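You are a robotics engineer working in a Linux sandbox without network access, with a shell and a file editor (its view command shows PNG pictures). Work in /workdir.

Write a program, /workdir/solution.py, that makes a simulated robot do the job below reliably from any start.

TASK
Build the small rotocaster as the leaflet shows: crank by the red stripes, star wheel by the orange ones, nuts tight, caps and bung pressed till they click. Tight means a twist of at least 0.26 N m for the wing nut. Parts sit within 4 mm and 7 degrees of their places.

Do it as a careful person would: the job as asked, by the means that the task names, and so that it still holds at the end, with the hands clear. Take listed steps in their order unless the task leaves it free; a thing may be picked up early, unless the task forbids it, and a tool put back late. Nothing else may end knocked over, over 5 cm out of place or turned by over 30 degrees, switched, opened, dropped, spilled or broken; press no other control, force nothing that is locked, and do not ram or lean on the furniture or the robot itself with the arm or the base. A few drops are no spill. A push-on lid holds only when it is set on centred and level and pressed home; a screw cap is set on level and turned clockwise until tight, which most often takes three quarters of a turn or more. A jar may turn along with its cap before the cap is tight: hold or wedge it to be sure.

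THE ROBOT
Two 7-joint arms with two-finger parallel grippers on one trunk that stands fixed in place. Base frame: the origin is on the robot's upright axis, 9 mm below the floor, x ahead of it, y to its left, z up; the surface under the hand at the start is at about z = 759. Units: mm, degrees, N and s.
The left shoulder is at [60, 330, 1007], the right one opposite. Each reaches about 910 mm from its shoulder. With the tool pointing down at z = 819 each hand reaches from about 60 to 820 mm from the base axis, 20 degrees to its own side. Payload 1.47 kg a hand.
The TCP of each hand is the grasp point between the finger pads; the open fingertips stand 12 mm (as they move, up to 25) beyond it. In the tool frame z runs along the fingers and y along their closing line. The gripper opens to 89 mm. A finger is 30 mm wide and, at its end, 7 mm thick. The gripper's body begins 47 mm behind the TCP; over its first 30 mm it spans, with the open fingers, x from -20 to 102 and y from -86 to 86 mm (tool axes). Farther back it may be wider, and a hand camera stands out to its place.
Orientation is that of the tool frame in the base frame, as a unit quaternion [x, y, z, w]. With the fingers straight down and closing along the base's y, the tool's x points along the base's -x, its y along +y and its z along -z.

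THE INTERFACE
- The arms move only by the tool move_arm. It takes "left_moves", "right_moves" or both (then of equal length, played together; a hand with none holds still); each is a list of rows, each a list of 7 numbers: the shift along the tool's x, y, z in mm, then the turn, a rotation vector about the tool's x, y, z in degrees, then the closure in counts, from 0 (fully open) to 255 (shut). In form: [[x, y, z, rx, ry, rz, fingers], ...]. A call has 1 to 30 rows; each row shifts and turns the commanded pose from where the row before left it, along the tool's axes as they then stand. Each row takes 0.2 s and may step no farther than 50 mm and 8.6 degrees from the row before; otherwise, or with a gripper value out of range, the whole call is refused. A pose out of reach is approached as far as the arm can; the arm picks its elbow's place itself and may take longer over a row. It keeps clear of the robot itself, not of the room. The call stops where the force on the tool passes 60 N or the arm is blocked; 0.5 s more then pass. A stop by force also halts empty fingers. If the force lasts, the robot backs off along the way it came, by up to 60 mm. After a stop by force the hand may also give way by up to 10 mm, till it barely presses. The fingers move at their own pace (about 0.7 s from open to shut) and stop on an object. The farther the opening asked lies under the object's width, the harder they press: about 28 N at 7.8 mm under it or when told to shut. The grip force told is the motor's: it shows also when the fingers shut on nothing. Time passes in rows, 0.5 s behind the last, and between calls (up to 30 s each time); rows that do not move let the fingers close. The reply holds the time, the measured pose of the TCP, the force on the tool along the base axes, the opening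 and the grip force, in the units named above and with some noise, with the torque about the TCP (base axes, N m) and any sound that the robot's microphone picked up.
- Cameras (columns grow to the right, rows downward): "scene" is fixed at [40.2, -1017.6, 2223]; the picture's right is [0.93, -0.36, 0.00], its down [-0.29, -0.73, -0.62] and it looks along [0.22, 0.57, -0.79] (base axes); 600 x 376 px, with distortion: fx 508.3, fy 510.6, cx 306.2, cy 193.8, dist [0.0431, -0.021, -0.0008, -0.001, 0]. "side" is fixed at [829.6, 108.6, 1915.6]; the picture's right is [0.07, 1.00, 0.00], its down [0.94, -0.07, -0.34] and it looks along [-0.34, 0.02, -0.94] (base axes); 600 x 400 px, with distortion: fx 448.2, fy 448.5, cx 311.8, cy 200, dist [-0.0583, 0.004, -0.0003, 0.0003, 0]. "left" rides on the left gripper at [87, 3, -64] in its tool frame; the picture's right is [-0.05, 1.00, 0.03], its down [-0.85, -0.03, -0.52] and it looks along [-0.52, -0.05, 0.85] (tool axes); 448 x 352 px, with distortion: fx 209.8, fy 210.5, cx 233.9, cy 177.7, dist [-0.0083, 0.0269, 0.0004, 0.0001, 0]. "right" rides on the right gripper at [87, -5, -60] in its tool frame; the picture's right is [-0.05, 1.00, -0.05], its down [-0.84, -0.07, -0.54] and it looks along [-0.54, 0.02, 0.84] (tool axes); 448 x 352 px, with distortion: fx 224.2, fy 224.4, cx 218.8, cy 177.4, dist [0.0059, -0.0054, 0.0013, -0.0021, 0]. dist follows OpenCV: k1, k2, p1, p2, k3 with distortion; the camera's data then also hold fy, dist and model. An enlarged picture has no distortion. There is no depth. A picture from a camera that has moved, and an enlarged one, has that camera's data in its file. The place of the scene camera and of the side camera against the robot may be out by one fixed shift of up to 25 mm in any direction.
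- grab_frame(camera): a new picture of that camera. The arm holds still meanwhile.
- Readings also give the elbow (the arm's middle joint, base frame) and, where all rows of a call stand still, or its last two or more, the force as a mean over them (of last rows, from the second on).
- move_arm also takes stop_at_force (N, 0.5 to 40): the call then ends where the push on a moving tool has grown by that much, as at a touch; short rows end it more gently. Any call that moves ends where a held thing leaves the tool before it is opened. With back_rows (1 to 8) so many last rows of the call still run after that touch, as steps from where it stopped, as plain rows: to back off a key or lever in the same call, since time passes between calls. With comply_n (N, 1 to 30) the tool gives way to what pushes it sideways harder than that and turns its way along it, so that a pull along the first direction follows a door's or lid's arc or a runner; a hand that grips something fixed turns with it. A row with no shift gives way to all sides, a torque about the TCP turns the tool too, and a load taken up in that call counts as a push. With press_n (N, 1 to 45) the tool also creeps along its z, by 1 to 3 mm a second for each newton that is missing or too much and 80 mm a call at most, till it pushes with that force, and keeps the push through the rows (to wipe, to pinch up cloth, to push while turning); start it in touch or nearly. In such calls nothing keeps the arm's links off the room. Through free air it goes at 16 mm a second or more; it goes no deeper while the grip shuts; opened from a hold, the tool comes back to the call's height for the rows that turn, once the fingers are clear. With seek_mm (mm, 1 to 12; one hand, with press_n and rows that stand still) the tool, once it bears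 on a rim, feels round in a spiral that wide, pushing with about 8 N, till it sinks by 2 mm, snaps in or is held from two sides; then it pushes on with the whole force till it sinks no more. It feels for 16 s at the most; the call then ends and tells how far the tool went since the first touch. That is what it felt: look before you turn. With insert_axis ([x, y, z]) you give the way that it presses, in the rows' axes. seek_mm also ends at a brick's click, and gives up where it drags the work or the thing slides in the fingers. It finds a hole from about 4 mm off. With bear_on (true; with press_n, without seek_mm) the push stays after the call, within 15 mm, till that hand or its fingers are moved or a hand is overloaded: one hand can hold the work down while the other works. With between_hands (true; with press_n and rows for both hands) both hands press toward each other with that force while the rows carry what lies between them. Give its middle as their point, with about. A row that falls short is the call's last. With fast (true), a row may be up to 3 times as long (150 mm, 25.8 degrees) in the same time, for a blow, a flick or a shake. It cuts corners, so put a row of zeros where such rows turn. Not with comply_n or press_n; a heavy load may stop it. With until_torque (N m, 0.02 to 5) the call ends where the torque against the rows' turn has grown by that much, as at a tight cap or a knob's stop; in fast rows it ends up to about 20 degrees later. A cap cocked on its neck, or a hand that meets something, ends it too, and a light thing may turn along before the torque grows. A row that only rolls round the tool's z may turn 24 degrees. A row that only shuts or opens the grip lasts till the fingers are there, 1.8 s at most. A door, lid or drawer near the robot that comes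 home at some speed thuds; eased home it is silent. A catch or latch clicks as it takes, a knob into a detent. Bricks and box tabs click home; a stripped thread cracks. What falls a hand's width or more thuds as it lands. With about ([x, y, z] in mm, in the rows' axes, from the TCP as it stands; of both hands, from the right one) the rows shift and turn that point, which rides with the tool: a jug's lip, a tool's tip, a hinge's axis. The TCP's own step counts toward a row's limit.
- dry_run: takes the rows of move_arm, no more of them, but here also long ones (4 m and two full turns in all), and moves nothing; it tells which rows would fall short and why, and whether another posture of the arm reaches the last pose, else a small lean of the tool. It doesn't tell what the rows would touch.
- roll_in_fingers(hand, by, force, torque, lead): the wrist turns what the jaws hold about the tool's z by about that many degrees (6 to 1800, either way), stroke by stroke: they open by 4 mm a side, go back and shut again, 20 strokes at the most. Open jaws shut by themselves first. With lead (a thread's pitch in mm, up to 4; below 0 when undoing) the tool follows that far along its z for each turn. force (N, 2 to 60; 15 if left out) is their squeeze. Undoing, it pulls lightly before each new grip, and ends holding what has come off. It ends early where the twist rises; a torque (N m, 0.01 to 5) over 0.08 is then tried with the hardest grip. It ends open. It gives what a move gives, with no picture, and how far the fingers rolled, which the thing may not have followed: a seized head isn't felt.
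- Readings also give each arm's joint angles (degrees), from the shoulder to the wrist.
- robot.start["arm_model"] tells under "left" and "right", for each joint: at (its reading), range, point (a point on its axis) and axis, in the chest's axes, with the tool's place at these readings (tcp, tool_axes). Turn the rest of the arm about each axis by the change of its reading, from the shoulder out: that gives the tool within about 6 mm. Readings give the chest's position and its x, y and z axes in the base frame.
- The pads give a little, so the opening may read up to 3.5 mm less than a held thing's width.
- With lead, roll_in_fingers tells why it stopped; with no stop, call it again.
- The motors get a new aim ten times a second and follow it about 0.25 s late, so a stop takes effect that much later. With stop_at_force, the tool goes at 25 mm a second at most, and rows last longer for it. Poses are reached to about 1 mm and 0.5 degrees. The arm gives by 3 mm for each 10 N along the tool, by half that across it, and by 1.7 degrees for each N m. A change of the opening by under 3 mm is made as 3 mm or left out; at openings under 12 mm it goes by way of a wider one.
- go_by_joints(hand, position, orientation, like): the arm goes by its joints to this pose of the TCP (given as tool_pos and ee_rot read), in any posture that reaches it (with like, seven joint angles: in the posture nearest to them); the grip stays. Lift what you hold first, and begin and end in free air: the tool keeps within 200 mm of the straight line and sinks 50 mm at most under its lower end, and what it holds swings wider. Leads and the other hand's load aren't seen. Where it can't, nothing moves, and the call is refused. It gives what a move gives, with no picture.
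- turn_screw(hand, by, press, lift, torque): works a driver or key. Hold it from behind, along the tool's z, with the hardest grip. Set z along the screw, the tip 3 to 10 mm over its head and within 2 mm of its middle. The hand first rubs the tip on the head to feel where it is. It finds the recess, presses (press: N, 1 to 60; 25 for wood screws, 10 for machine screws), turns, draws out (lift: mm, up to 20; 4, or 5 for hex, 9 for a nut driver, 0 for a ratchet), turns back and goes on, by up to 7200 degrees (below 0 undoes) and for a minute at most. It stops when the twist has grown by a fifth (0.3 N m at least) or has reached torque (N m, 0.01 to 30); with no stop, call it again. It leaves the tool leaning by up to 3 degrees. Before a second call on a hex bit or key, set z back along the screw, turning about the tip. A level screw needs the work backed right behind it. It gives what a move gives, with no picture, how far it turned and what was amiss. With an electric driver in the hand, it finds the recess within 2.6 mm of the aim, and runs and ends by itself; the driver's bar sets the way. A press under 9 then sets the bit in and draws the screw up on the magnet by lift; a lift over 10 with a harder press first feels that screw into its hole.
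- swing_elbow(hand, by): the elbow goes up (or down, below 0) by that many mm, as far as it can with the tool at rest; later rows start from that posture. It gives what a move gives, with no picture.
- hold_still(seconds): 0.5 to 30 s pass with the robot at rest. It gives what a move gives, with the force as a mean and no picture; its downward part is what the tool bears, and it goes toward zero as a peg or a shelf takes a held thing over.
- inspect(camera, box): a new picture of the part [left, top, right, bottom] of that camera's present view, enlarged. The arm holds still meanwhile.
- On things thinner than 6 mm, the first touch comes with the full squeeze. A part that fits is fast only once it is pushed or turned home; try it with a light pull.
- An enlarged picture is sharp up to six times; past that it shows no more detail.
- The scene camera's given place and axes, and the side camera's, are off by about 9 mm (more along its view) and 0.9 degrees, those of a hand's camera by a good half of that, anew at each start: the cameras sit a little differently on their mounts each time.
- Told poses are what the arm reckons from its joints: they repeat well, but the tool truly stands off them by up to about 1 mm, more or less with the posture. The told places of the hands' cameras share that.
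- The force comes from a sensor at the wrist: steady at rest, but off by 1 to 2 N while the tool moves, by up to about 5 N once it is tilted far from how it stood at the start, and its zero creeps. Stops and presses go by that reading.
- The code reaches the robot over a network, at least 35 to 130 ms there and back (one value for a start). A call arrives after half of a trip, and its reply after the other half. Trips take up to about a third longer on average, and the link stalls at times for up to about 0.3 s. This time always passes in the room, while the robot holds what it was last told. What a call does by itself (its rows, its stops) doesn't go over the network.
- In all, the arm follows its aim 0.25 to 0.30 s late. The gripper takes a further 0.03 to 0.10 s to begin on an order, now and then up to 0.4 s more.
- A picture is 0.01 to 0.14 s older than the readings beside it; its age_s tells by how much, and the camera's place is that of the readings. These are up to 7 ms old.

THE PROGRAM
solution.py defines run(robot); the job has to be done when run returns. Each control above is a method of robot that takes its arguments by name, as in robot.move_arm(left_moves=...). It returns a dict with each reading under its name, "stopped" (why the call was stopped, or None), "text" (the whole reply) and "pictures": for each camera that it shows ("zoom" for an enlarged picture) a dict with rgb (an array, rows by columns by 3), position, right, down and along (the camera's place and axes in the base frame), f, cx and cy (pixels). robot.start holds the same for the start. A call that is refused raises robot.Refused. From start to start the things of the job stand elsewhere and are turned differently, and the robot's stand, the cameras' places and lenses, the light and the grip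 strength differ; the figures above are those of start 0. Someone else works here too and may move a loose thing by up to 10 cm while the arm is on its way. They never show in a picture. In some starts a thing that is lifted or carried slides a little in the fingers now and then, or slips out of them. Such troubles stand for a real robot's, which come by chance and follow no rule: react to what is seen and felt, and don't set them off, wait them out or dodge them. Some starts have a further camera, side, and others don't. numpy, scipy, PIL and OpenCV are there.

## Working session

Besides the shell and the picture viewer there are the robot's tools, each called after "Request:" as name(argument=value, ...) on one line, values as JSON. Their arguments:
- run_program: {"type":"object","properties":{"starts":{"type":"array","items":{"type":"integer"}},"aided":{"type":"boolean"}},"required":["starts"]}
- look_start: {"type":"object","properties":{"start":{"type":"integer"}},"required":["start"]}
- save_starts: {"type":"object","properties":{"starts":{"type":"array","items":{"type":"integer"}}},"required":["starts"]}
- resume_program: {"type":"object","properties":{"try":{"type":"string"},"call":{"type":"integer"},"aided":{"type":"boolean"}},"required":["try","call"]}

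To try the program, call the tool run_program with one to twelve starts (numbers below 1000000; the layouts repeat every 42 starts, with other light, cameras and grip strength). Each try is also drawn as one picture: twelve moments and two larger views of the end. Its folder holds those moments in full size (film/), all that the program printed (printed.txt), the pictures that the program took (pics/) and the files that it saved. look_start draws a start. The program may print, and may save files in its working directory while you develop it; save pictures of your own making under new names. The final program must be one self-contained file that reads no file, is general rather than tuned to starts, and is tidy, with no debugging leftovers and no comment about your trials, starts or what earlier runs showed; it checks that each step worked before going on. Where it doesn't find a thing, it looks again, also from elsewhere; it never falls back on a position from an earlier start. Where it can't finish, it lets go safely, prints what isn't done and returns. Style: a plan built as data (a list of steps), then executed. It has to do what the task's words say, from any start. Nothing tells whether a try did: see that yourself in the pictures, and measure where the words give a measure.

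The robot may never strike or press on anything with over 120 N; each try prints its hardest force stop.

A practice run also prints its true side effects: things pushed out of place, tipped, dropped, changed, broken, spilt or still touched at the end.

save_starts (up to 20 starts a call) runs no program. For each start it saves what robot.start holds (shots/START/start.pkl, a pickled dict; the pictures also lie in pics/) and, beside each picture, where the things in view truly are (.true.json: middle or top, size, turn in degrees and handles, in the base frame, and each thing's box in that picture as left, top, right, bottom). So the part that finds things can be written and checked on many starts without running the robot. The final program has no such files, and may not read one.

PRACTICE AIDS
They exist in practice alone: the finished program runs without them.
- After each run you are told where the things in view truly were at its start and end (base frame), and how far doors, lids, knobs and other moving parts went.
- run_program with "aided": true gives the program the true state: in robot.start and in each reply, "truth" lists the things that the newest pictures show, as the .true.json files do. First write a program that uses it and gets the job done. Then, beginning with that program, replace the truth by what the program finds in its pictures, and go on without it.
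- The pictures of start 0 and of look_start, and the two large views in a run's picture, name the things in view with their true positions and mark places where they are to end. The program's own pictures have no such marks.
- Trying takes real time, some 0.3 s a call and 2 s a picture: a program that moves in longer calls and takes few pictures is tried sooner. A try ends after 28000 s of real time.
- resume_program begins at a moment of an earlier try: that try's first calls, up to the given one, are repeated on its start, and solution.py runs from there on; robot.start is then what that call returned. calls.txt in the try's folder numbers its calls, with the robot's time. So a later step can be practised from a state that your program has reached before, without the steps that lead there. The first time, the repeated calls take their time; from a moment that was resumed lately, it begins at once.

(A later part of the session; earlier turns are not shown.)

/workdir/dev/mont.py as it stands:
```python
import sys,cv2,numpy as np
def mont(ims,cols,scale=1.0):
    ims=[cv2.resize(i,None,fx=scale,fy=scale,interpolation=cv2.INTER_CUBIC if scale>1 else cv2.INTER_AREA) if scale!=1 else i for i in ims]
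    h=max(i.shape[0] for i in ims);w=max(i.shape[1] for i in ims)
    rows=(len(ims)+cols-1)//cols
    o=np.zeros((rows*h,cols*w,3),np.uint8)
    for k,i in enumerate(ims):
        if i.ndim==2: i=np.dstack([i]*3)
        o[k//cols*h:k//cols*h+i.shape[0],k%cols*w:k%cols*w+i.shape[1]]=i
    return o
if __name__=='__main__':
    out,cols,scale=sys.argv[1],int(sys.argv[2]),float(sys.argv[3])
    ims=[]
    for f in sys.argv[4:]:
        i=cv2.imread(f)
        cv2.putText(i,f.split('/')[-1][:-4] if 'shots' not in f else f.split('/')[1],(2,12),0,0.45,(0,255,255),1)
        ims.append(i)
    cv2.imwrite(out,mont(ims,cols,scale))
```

Request:
run_program(starts=[0], aided=true)

```text
start 0: the program ran to its end; ended at 265 s after 159 calls; force stops 0; side effects: none; picture: runs/005_start0/film.png
truly, at the start (base frame, mm): caster base board middle [487.0, 142.0, 779.0], turned -163.0 degrees; upright middle [715.0, -181.0, 833.0], turned 174.0 degrees; frame rest middle [454.0, 519.0, 815.0], turned 126.0 degrees; upright middle [709.0, -237.0, 833.0], turned 174.0 degrees; frame rest middle [395.0, 604.0, 815.0], turned -104.0 degrees; striker peg middle [780.0, -297.0, 781.0], turned -173.0 degrees; outer frame middle [644.0, 541.0, 772.0], turned 58.0 degrees; inner frame middle [340.0, 314.0, 791.0], turned -84.0 degrees; star wheel middle [648.0, -293.0, 779.0], turned 78.0 degrees; crank middle [611.0, -45.0, 768.0], turned 119.0 degrees; lower mould half middle [496.0, -390.0, 772.0], turned -109.0 degrees; upper mould half middle [368.0, -430.0, 770.0], turned 12.0 degrees; clamp batten middle [496.0, -263.0, 764.0], turned 114.0 degrees; blue bearing cap middle [560.0, -330.0, 769.0], turned -82.0 degrees; blue bearing cap middle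 [602.0, -143.0, 766.0], turned 155.0 degrees; black bearing cap middle [647.0, -409.0, 766.0], turned -29.0 degrees
truly, at the end (base frame, mm): caster base board middle [487.0, 142.0, 779.0], turned -163.0 degrees; upright middle [715.0, -181.0, 833.0], turned 174.0 degrees; frame rest middle [454.0, 519.0, 815.0], turned 126.0 degrees; upright middle [709.0, -237.0, 833.0], turned 174.0 degrees; frame rest middle [395.0, 604.0, 815.0], turned -104.0 degrees; striker peg middle [780.0, -297.0, 781.0], turned -173.0 degrees; outer frame middle [644.0, 541.0, 772.0], turned 58.0 degrees; inner frame middle [340.0, 314.0, 791.0], turned -84.0 degrees; star wheel middle [648.0, -293.0, 779.0], turned 78.0 degrees; crank middle [611.0, -45.0, 768.0], turned 119.0 degrees; lower mould half middle [496.0, -390.0, 772.0], turned -109.0 degrees; upper mould half middle [368.0, -430.0, 770.0], turned 12.0 degrees; clamp batten middle [496.0, -263.0, 764.0], turned 114.0 degrees; blue bearing cap middle [560.0, -330.0, 769.0], turned -82.0 degrees; blue bearing cap middle [602.0, -143.0, 766.0], turned 155.0 degrees; black bearing cap middle [647.0, -409.0, 766.0], turned -29.0 degrees
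88.8
43.9
0.0
```

```bash
cd /workdir; cat > /tmp/a.py <<'E'
import pickle,sys,cv2
sys.path.insert(0,'dev')
from mont import mont
st,sh=pickle.load(open('runs/005_start0/shots.pkl','rb'))
ims=[]
for i,s in enumerate(sh):
    im=s['pic']['rgb'][::-1,::-1,::-1].copy(); cv2.putText(im,f"{i} {s['name']}",(2,12),0,.45,(0,255,255)); ims.append(im)
for k in range(0,len(ims),16): cv2.imwrite(f'/tmp/m{k//16}.png',mont(ims[k:k+16],4))
print(len(ims))
E
python3 /tmp/a.py
```

```text
65
```

View /tmp/m0.png

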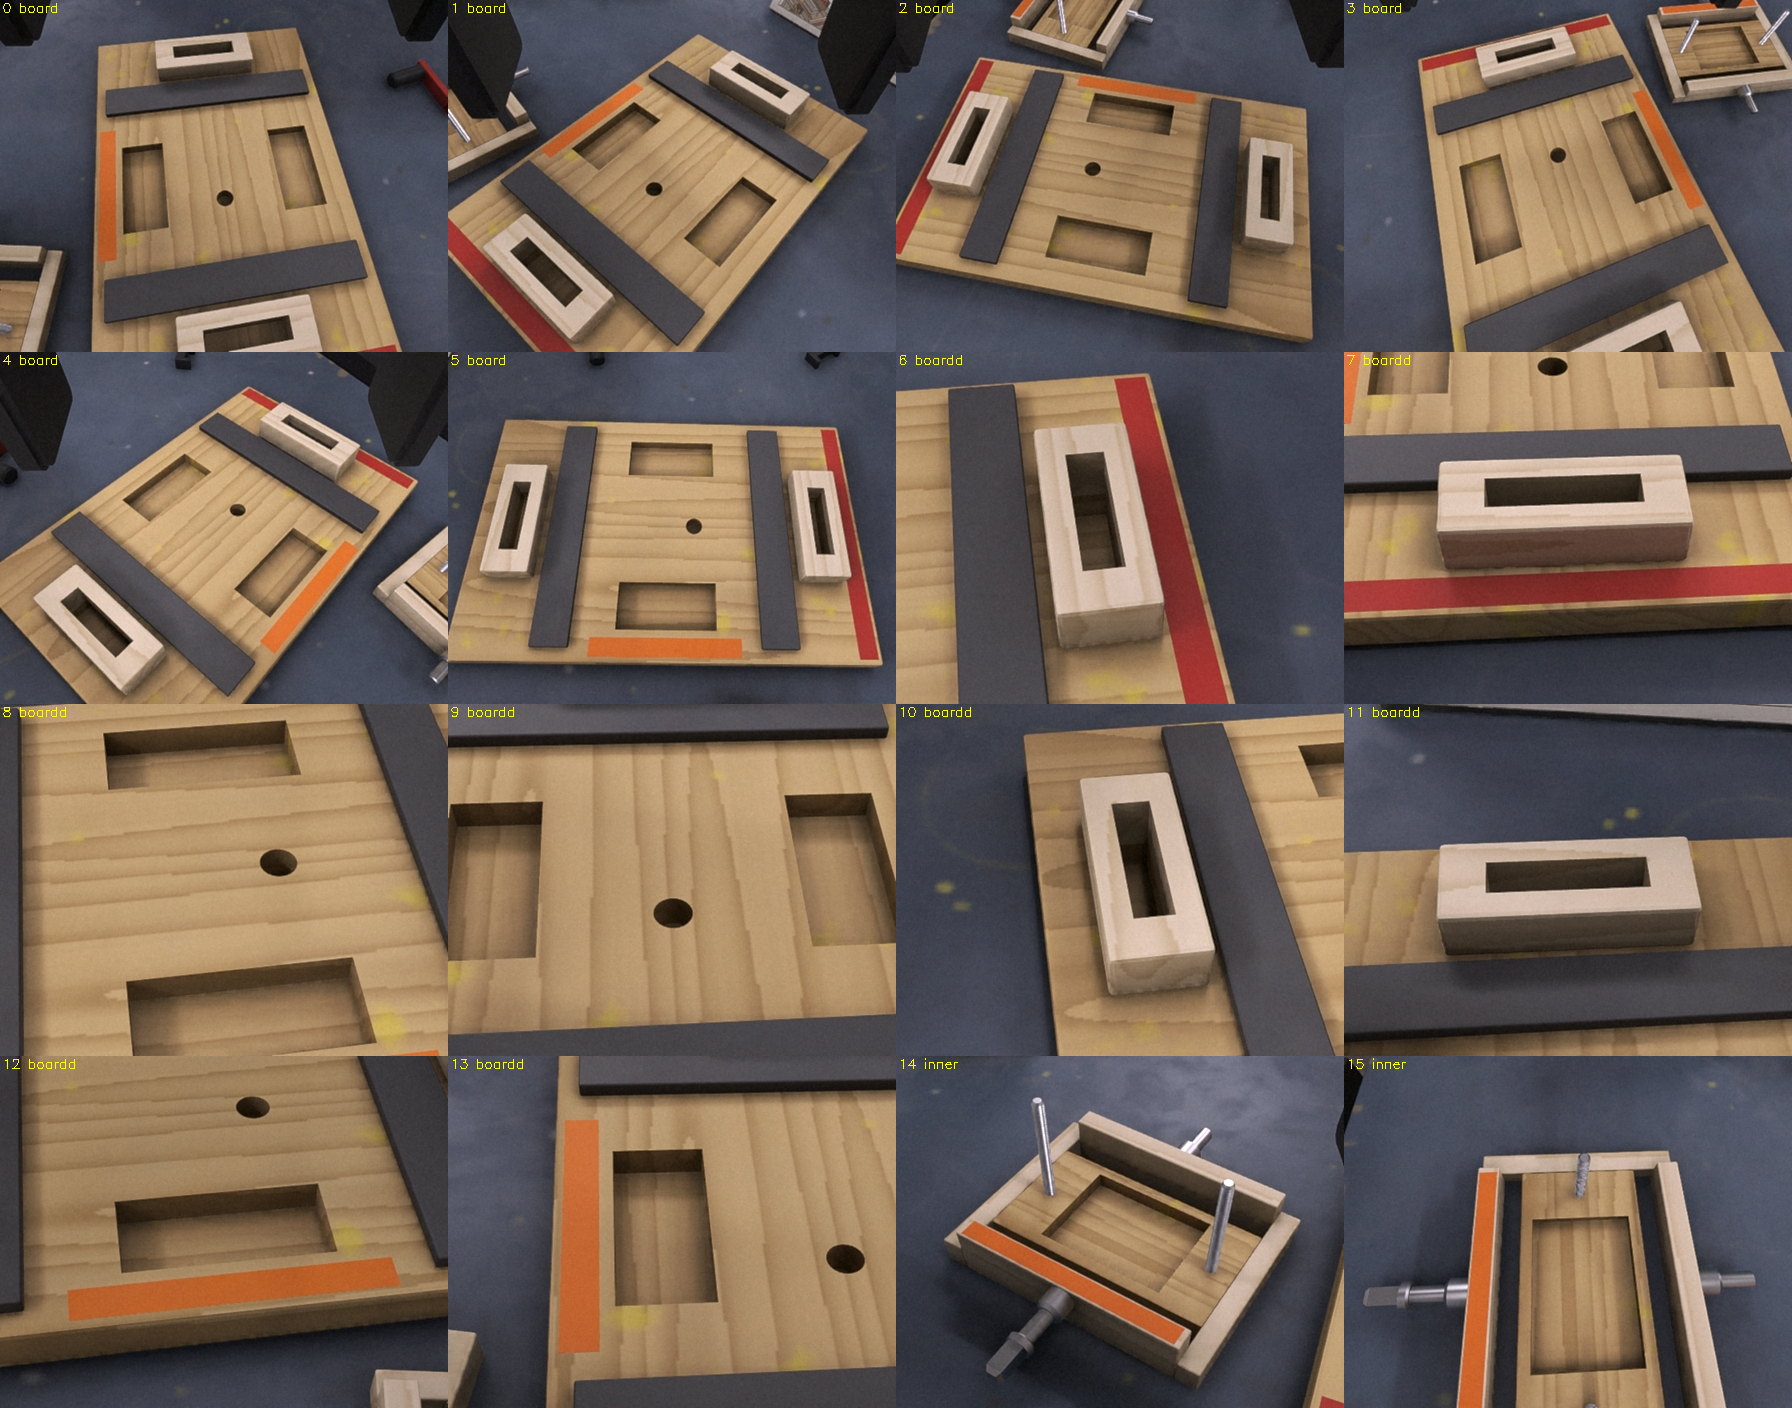

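View /tmp/m1.png

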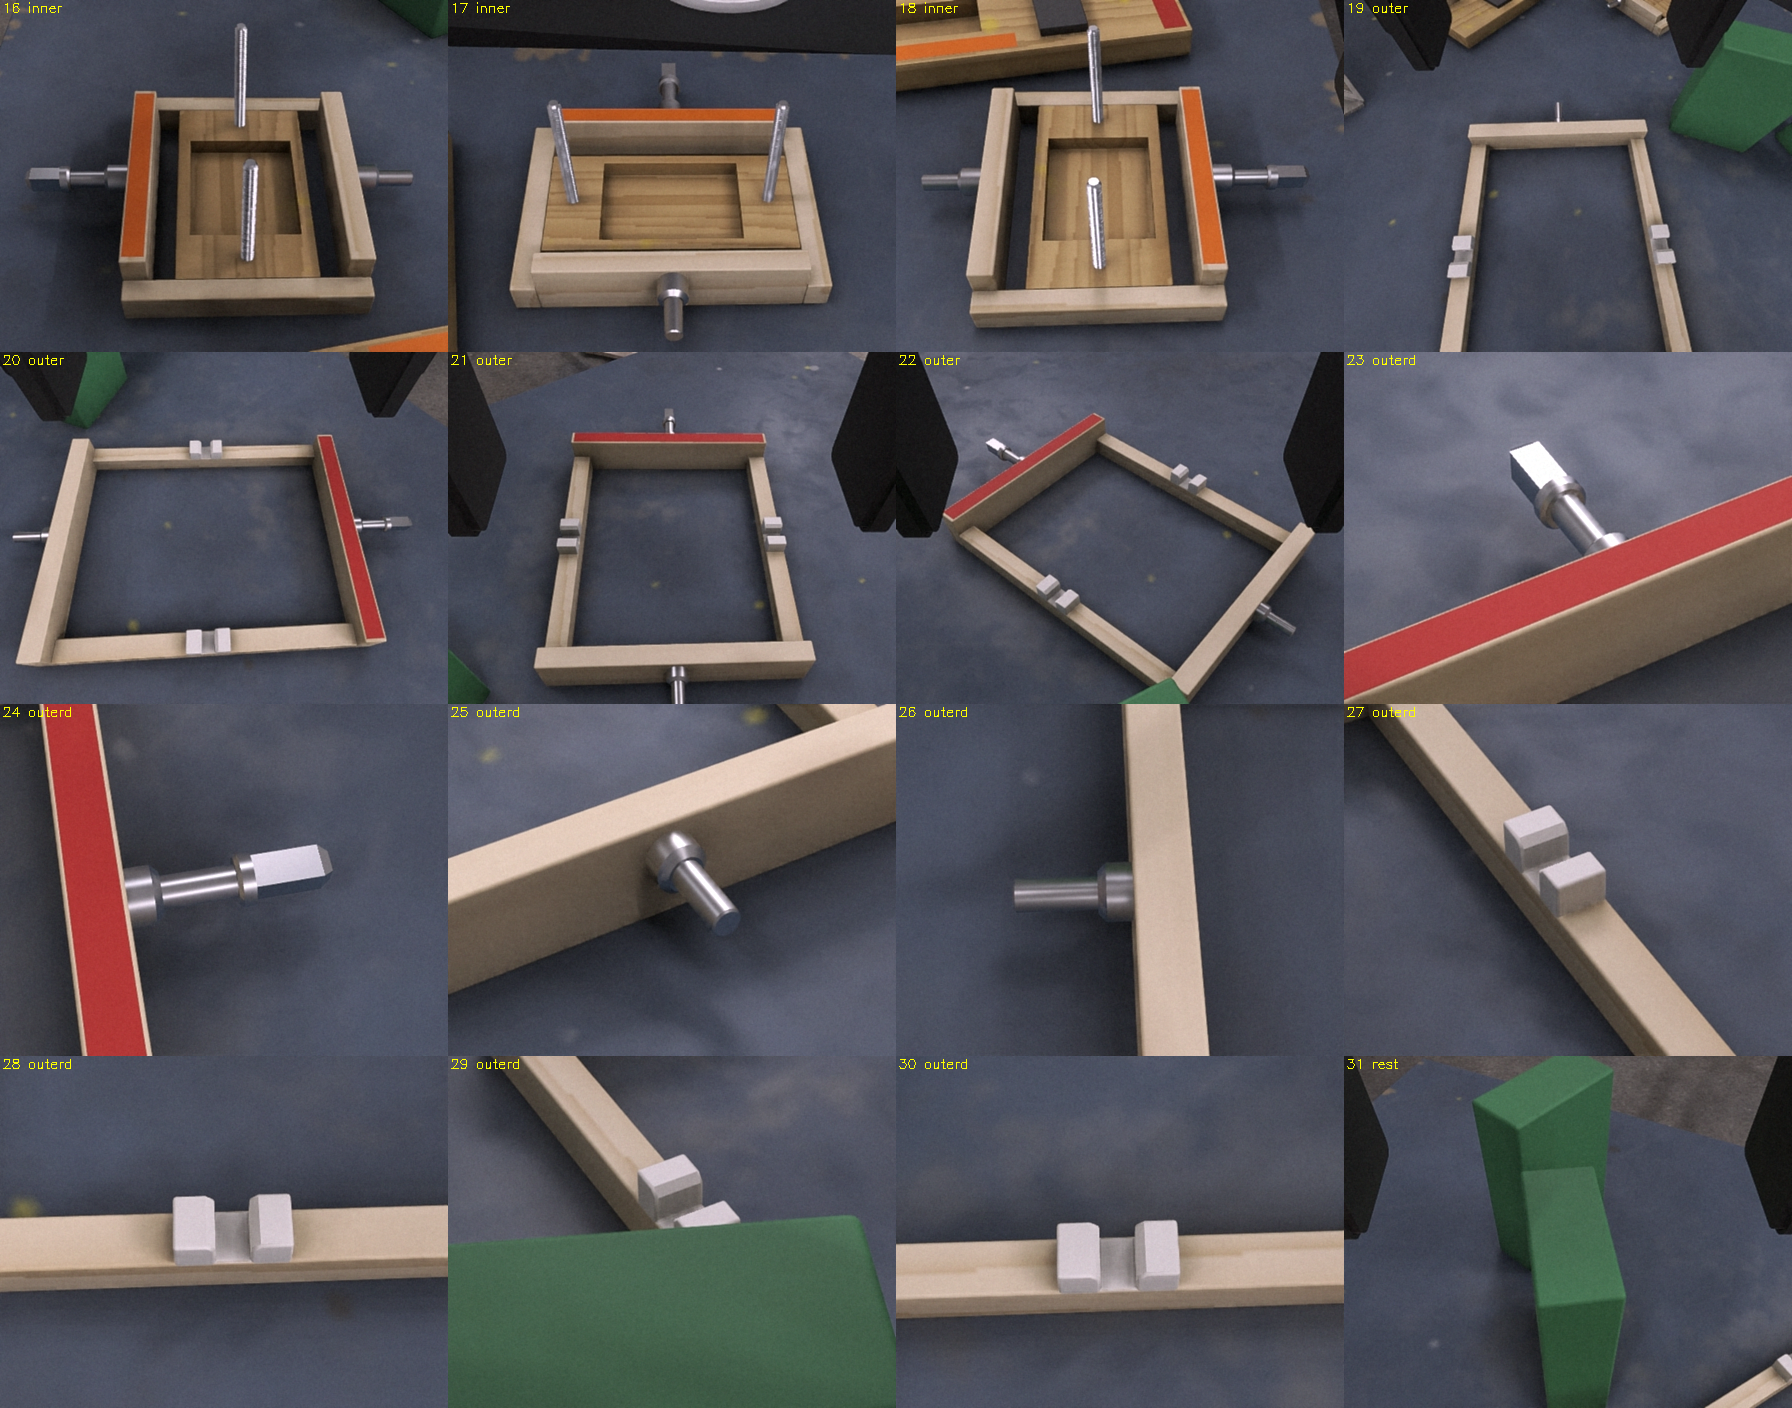

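View /tmp/m2.png

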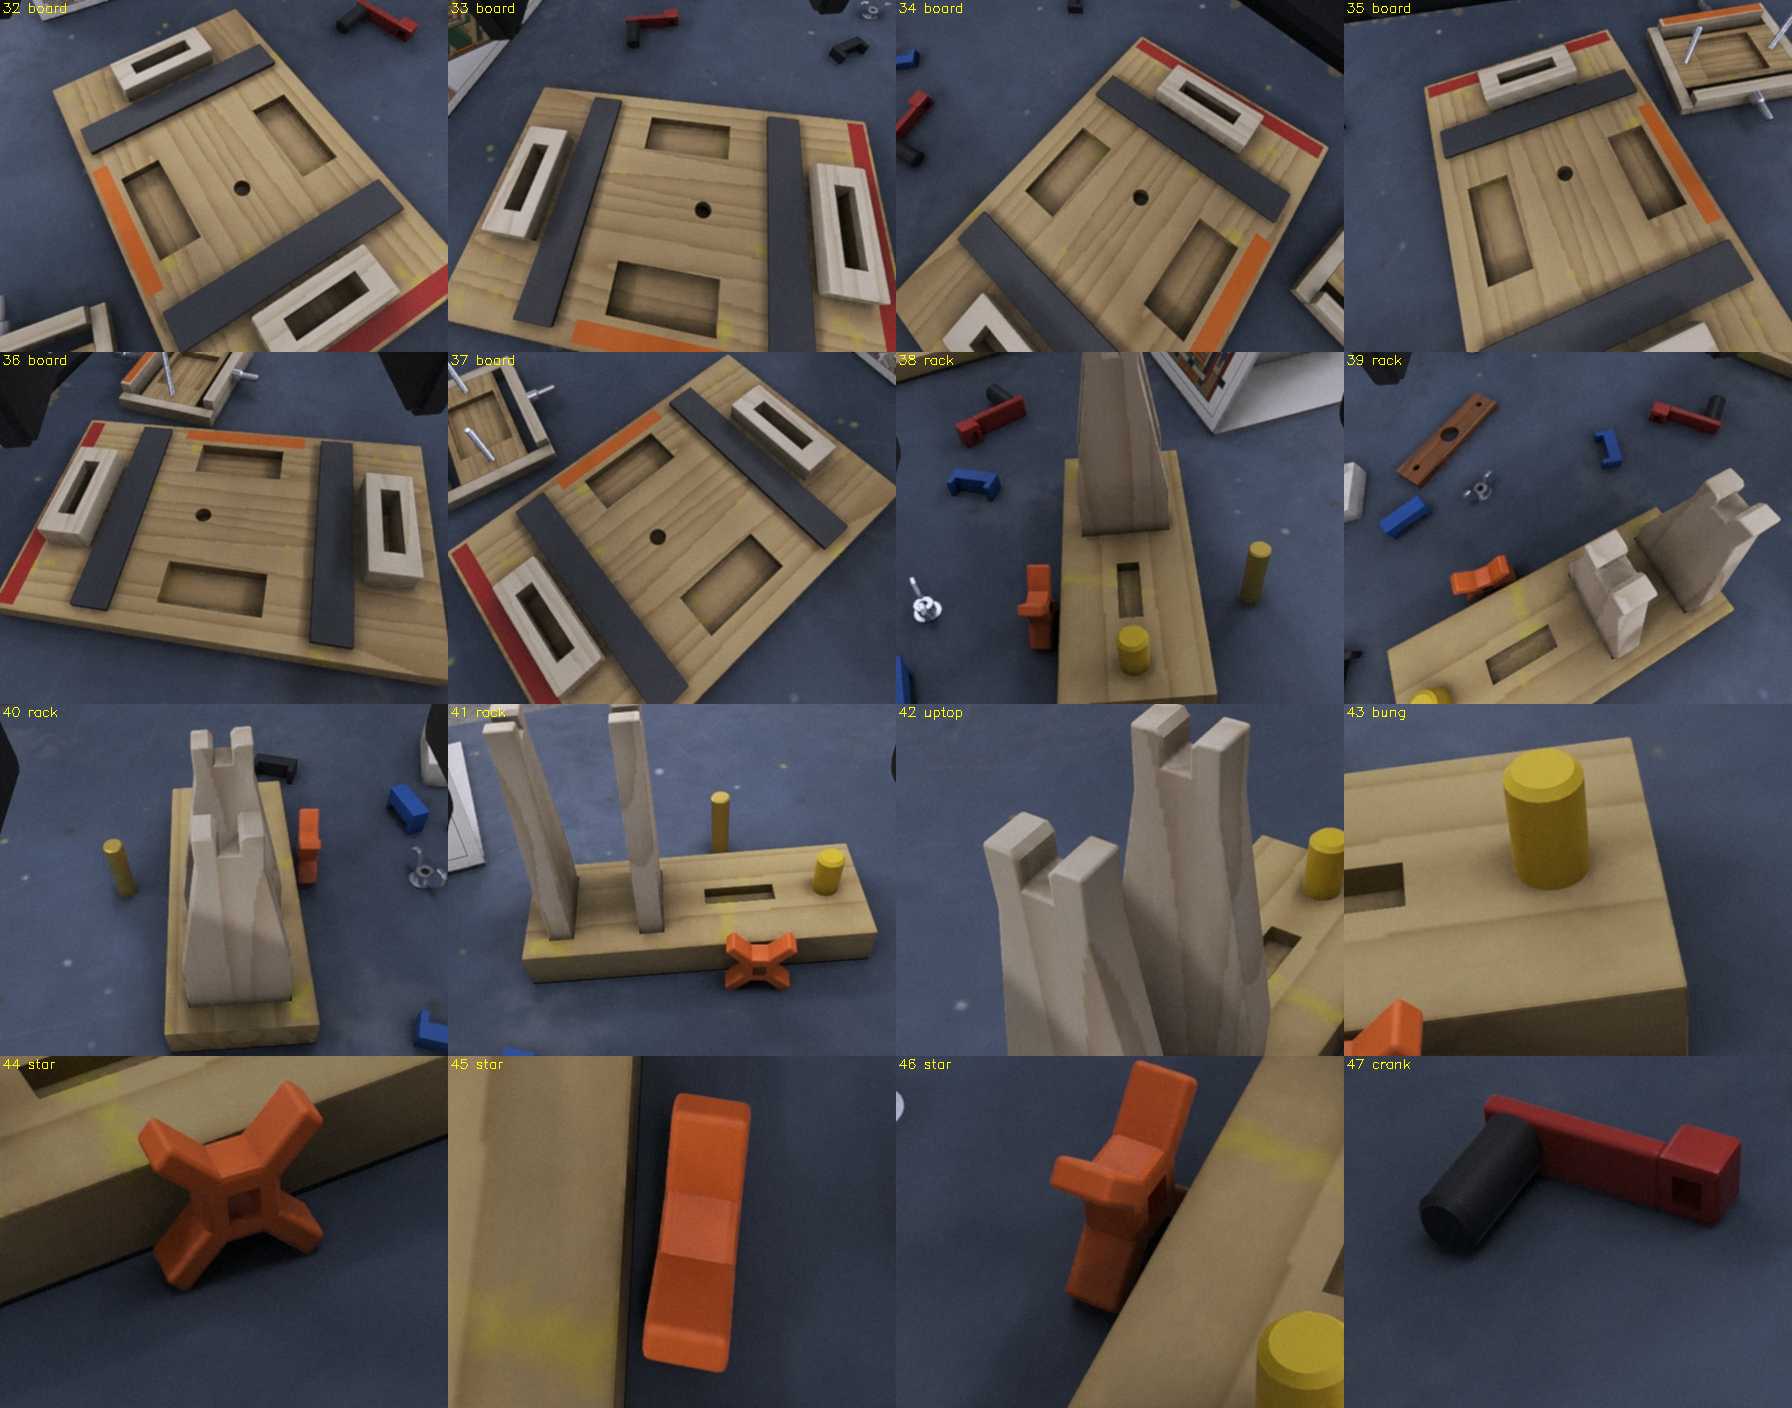

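View /tmp/m3.png

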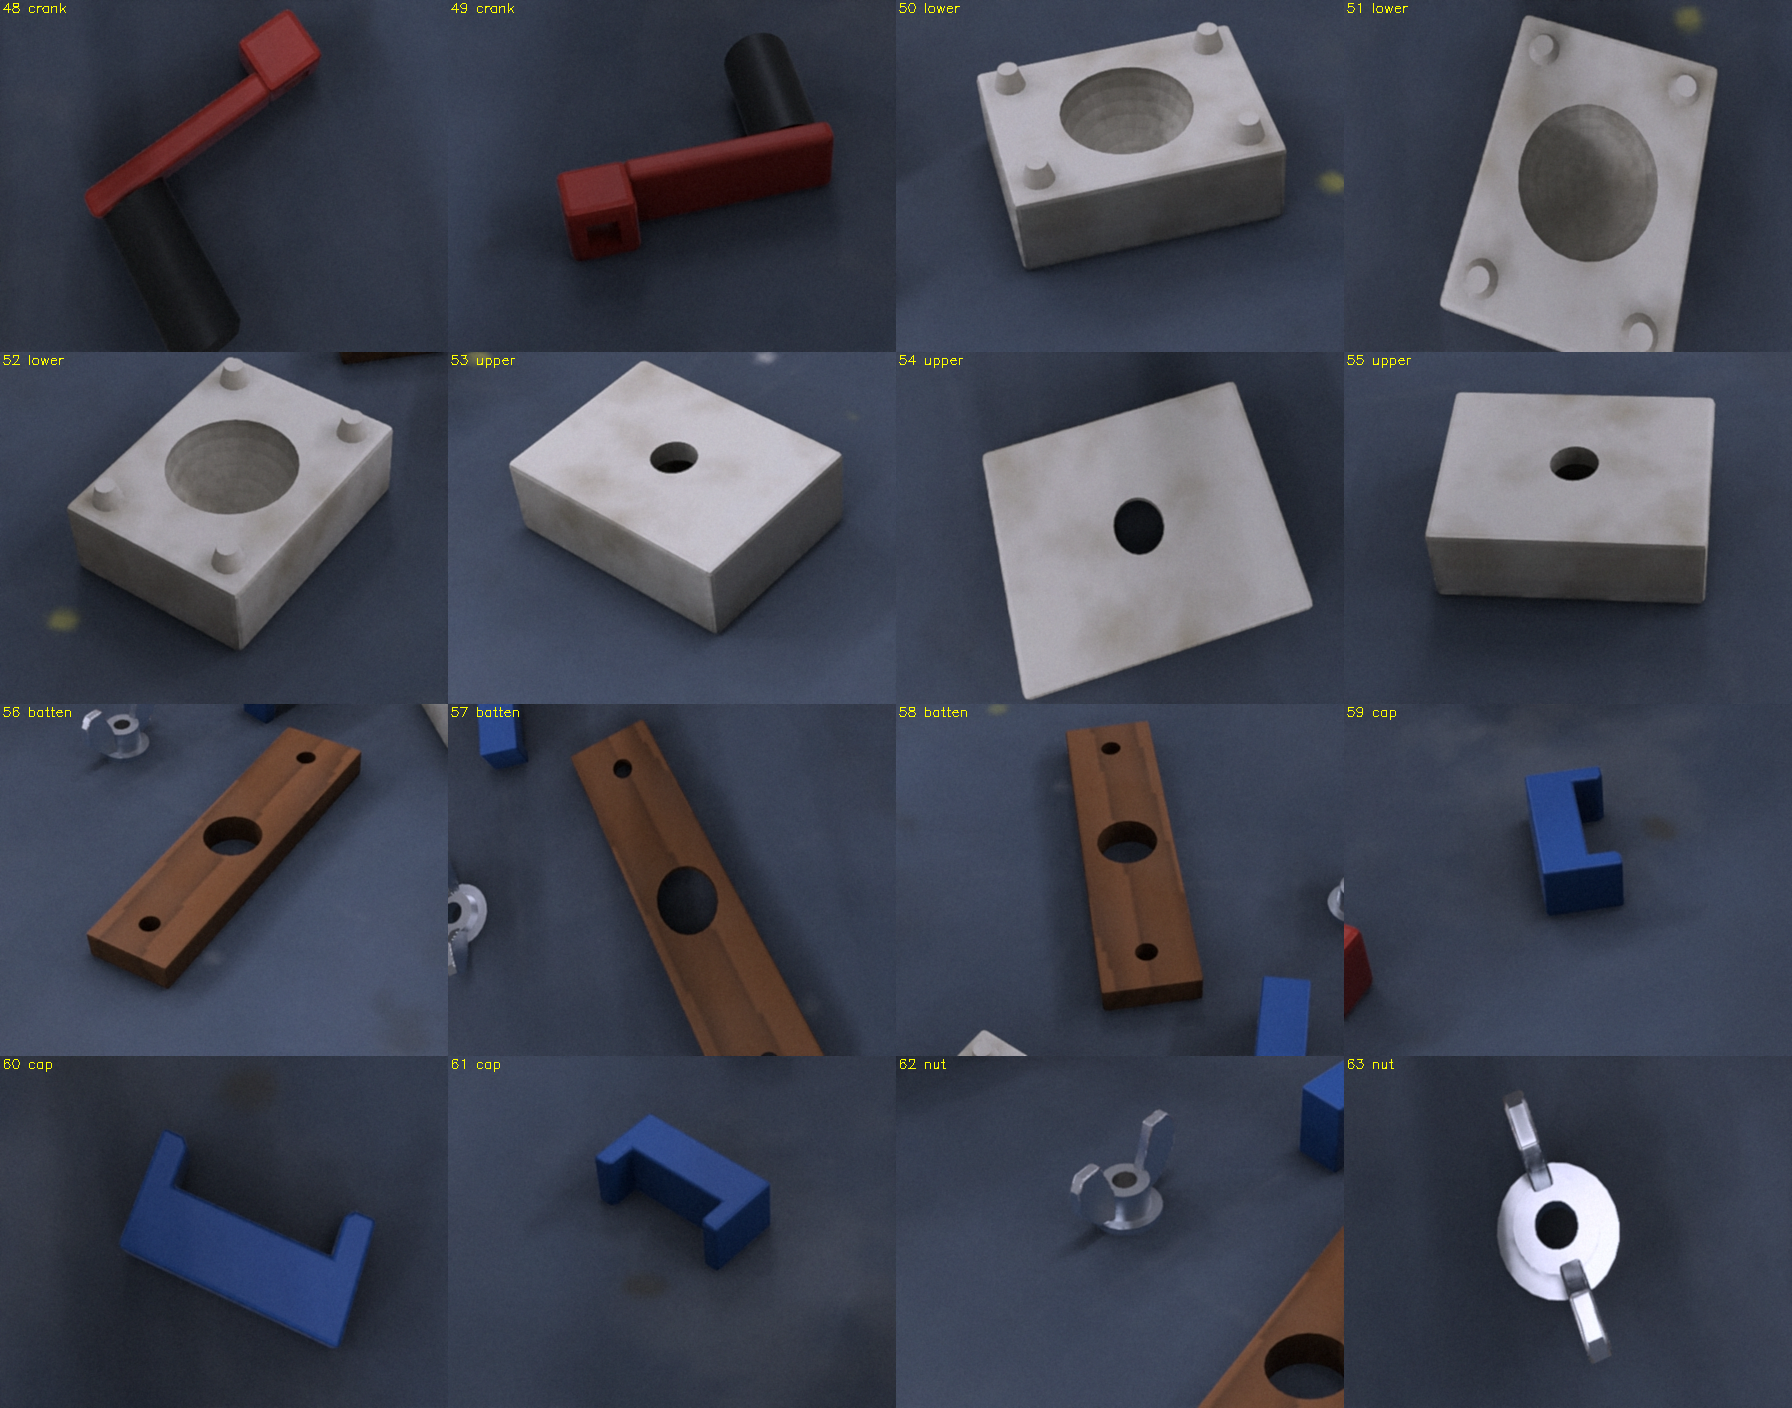

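```bash
cd /workdir && cat > /tmp/a.py <<'E'
import pickle,sys,cv2,numpy as np
from scipy.spatial.transform import Rotation as Rot
np.set_printoptions(precision=1,suppress=True,linewidth=200)
st,sh=pickle.load(open('runs/005_start0/shots.pkl','rb'))
def fk(m,q):
    T=np.eye(4);pts=[]
    for a,p,ax,qq in zip(m['at'],m['point'],m['axis'],q):
        pts.append((T@np.r_[p,1])[:3])
        R=Rot.from_rotvec(np.array(ax)/np.linalg.norm(ax)*np.radians(qq-a)).as_matrix()
        M=np.eye(4);M[:3,:3]=R;M[:3,3]=p-R@p;T=T@M
    E=np.eye(4);E[:3,:3]=np.array(m['tool_axes']).T;E[:3,3]=m['tcp']
    return T@E,np.array(pts)
for h in('left','right'):
    T,p=fk(st['arm_model'][h],[0]*7);print(T,p)
for s in sh[::3]:
    T,p=fk(st['arm_model'][s['hand']],s['q'])
    print(s['hand'][0],s['p'],round(np.degrees(np.arctan2(s['R'][1,0],s['R'][0,0]))),s['q'],T[:3,3]+st['chest position']-s['p'],round(np.linalg.norm(p[5]-p[0])))
for k in range(20):
    s=pickle.load(open(f'shots/{k}/start.pkl','rb'));print(k,s['chest position'],s['left_tool_pos'],s['right_tool_pos'],s['pictures']['scene']['position'],s['pictures']['scene']['f'],s['pictures']['left']['f'],s['pictures']['right']['f'],s['pictures']['left']['position']-s['left_tool_pos'])
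E
python3 /tmp/a.py; ls runs/005_start0/pics/*png | tail -3;  python3 dev/mont.py /tmp/m.png 3 1 $(ls runs/005_start0/pics/*png | tail -3)
```

```text
[[ -1.   -0.    0.  -40.7]
 [  0.   -1.    0.  329.9]
 [  0.    0.    1.  882.4]
 [  0.    0.    0.    1. ]] [[ 60.  330.    0. ]
 [ 60.  330.    0. ]
 [ 60.  330.  293.1]
 [112.6 330.  293. ]
 [ 35.1 330.  635.5]
 [ 35.1 330.  635.5]
 [-40.8 330.  732.6]]
[[  -1.     0.     0.   -41.2]
 [  -0.    -1.    -0.  -329.9]
 [   0.    -0.     1.   882.3]
 [   0.     0.     0.     1. ]] [[  60.  -330.     0. ]
 [  60.  -330.     0. ]
 [  60.  -330.1  293. ]
 [ 112.5 -330.   293. ]
 [  34.9 -329.9  635.4]
 [  34.9 -329.9  635.4]
 [ -41.2 -330.   732.5]]
l [ 431.7  132.  1021.4] -170 [75.4, -15.4, -42.5, 119.5, -10.9, 72.3, -132.6] [-0.2  0.3 -0.2] 434
l [474.2 141.9 990.4] 0 [75.0, -5.6, -48.7, 117.1, -5.0, 66.7, 28.5] [-0.3  0.1 -0. ] 443
l [344.7 208.1 920.8] 100 [65.2, -37.1, -39.0, 150.7, -25.4, 62.2, 144.9] [ 0.2 -0.  -0. ] 290
l [369.8 110.8 921.3] -165 [125.3, -68.2, -68.6, 133.9, -59.9, 89.4, -81.8] [-0.2  0.  -0.4] 370
l [448.6 319.6 920.1] 100 [68.5, -27.2, -62.3, 136.6, -27.6, 60.0, 123.7] [-0.2 -0.4 -0.2] 358
l [332.1 383.7 911.4] -84 [66.6, -83.2, -58.3, 151.6, -58.3, 98.3, -41.4] [ 0.  -0.2  0.1] 285
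l [329.5 419.5 909.9] 96 [37.1, -53.9, -50.1, 154.7, -40.9, 71.5, 112.8] [-0.2 -0.2 -0.1] 269
l [574.4 430.6 931.8] -122 [103.8, -63.3, -83.6, 103.0, -62.6, 89.7, -93.3] [-0.3  0.9 -0.3] 498
l [697.6 631.9 910.3] -40 [142.7, -72.9, -108.4, 24.2, -66.4, 98.3, -53.9] [-0.1  0.2  0.4] 649
l [570.8 414.9 911.8] -150 [105.2, -71.5, -80.4, 105.6, -69.4, 93.7, -117.2] [-0.4  0.1 -0.2] 488
l [576.6 568.6 910.8] -32 [98.9, -61.7, -92.6, 93.2, -61.7, 86.4, -21.2] [-0.1 -0.4 -0.2] 531
r [494.8 126.3 969.1] 120 [60.3, 34.5, -20.9, 70.8, 11.9, 76.9, -79.7] [-0.3  0.2  0.1] 593
r [534.   61.1 971.4] -60 [73.8, 39.1, -52.1, 75.3, 30.3, 79.8, 82.6] [0.4 0.3 0.6] 583
r [ 648.2 -222.3  960. ] -30 [46.0, 33.4, -48.4, 83.8, 25.1, 73.7, 25.6] [ 0.1  0.1 -0. ] 560
r [ 671.3 -139.   940.1] 120 [30.0, 38.0, -19.4, 69.7, 12.2, 74.9, -109.1] [-0.3  1.3 -0.4] 596
r [ 648.6 -362.2  931.2] 90 [17.7, 26.9, -25.9, 89.9, 12.2, 66.2, -100.7] [-0.5  0.2 -1. ] 542
r [ 611.4 -111.7  931.1] 90 [43.7, 28.2, -28.0, 88.4, 14.0, 67.1, -76.8] [-0.2  0.8 -0.2] 546
r [ 496.3 -458.4  930.7] 90 [76.6, -24.4, -86.0, 122.4, -27.6, 62.5, -85.3] [-0.3 -0.1 -0.4] 421
r [ 367.9 -498.3  930.5] 90 [118.9, 23.7, -149.8, 143.2, 14.0, 58.6, -130.3] [ 0.1 -0.3 -0. ] 326
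r [ 496.6 -331.1  930.7] 90 [117.3, 8.3, -119.2, 127.5, 8.7, 56.8, -96.9] [-0.2  0.3  0.1] 399
r [ 602.  -209.9  930.9] 90 [151.2, -25.3, -131.1, 99.2, -20.5, 64.9, -64.1] [0.2 1.  0.8] 511
r [ 564.3 -329.9  931.1] 90 [111.6, -31.3, -100.5, 110.7, -33.6, 67.2, -65.5] [-0.1 -0.2 -0.2] 469
0 [-0.0, 0.1, 1007.0] [413.4, 207.7, 1018.0] [367.5, -134.9, 1111.6] [   40.2 -1017.6  2223. ] 508.3 209.8 224.2 [-87.    2.6  65.6]
1 [-0.1, 0.1, 1007.1] [435.3, 156.9, 1043.7] [389.1, -251.5, 1054.7] [ -265.3 -1334.6  1941.8] 503.2 200.5 242.2 [-83.   -1.2  59.4]
2 [-0.1, -0.0, 1007.0] [374.8, 113.1, 1093.4] [404.8, -224.1, 1036.1] [ 125.6 -918.2 1865.4] 470.3 234.3 246.1 [-84.1  -4.8  60.1]
3 [0.1, 0.0, 1007.1] [491.5, 94.3, 1083.4] [418.0, -298.2, 1017.8] [  100.2 -1053.   1855. ] 423.7 220.9 234.4 [-87.9  -4.7  59.8]
4 [0.1, 0.1, 1006.9] [430.3, 170.1, 1053.6] [444.3, -130.2, 1022.3] [  58.1 -876.7 1937. ] 448.7 196.1 240.8 [-83.9  -4.4  60.5]
5 [-0.0, -0.1, 1006.8] [372.0, 122.7, 1098.4] [391.4, -247.0, 1078.1] [ 220.8 -950.  1871.9] 440.1 231.7 237.8 [-88.   -2.9  63.6]
6 [0.0, 0.1, 1007.0] [452.5, 97.8, 1048.1] [422.1, -331.7, 1052.9] [ -168.  -1313.8  2061.3] 503.2 237.1 212.8 [-87.8   1.5  63.5]
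7 [0.1, 0.1, 1007.1] [456.1, 199.9, 1080.8] [366.0, -140.0, 1080.8] [ 583.4 -605.4 1634.1] 322.6 216.3 218.8 [-91.6   1.6  63.1]
8 [0.1, -0.2, 1006.8] [382.6, 84.0, 1097.3] [447.8, -239.7, 1035.7] [ 214.2  230.7 1901.4] 306.3 202.6 230.0 [-85.6   1.9  59.9]
9 [0.1, -0.0, 1007.3] [370.8, 125.2, 1071.3] [427.9, -176.7, 1046.8] [ 810.2 -781.2 1503. ] 320.2 229.7 198.8 [-81.2  -1.4  54. ]
10 [0.1, 0.0, 1007.1] [381.1, 91.5, 1064.5] [530.7, -241.7, 993.2] [ 237.8 -957.4 1891. ] 488.8 222.1 197.0 [-87.4  -6.4  63.8]
11 [0.1, 0.1, 1007.1] [450.3, 107.2, 1036.9] [497.3, -336.6, 999.8] [  20.4  192.5 2257.8] 503.2 219.2 239.9 [-93.9  -5.5  62.5]
12 [0.0, -0.1, 1007.1] [462.3, -18.3, 1080.4] [445.3, -461.3, 1056.7] [   28.9 -1237.5  1630.6] 498.2 204.6 191.0 [-94.3   3.6  64.4]
13 [-0.2, 0.0, 1006.9] [364.4, 143.0, 1078.7] [399.5, -233.9, 1062.4] [  -13.8 -1286.2  2149.8] 523.7 241.8 203.8 [-86.4  -6.   59.3]
14 [-0.1, 0.0, 1007.1] [499.1, 31.4, 969.9] [411.8, -388.9, 1049.6] [  111.1 -1019.9  1925.2] 478.1 216.3 204.9 [-89.6   2.   64.7]
15 [0.1, -0.0, 1007.2] [445.7, 123.8, 1029.2] [392.3, -244.7, 1081.5] [  174.5 -1347.8  2133.7] 493.3 225.5 232.3 [-92.8  -3.9  64.8]
16 [0.1, -0.1, 1006.9] [374.5, 112.3, 1102.6] [357.3, -159.2, 1091.3] [-244.4 -884.2 2306.7] 498.2 245.3 226.8 [-89.1   4.9  62.2]
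17 [-0.1, 0.0, 1007.1] [374.3, 112.5, 1090.8] [402.4, -321.4, 1090.7] [  122.9 -1327.9  2166.7] 523.7 210.2 258.2 [-88.7   0.5  60.1]
18 [-0.0, 0.1, 1007.0] [383.5, 78.9, 1095.3] [423.0, -255.1, 1061.2] [ 301.4  229.3 1960.8] 324.1 212.7 204.4 [-90.9  -0.3  61.3]
19 [0.1, 0.0, 1007.0] [438.5, 148.5, 1023.6] [438.8, -303.8, 1040.3] [1111.6  452.6 1688.6] 336.0 214.2 194.5 [-85.8   1.2  60.4]
runs/005_start0/pics/184_zoom.png
runs/005_start0/pics/186_zoom.png
runs/005_start0/pics/189_zoom.png
```

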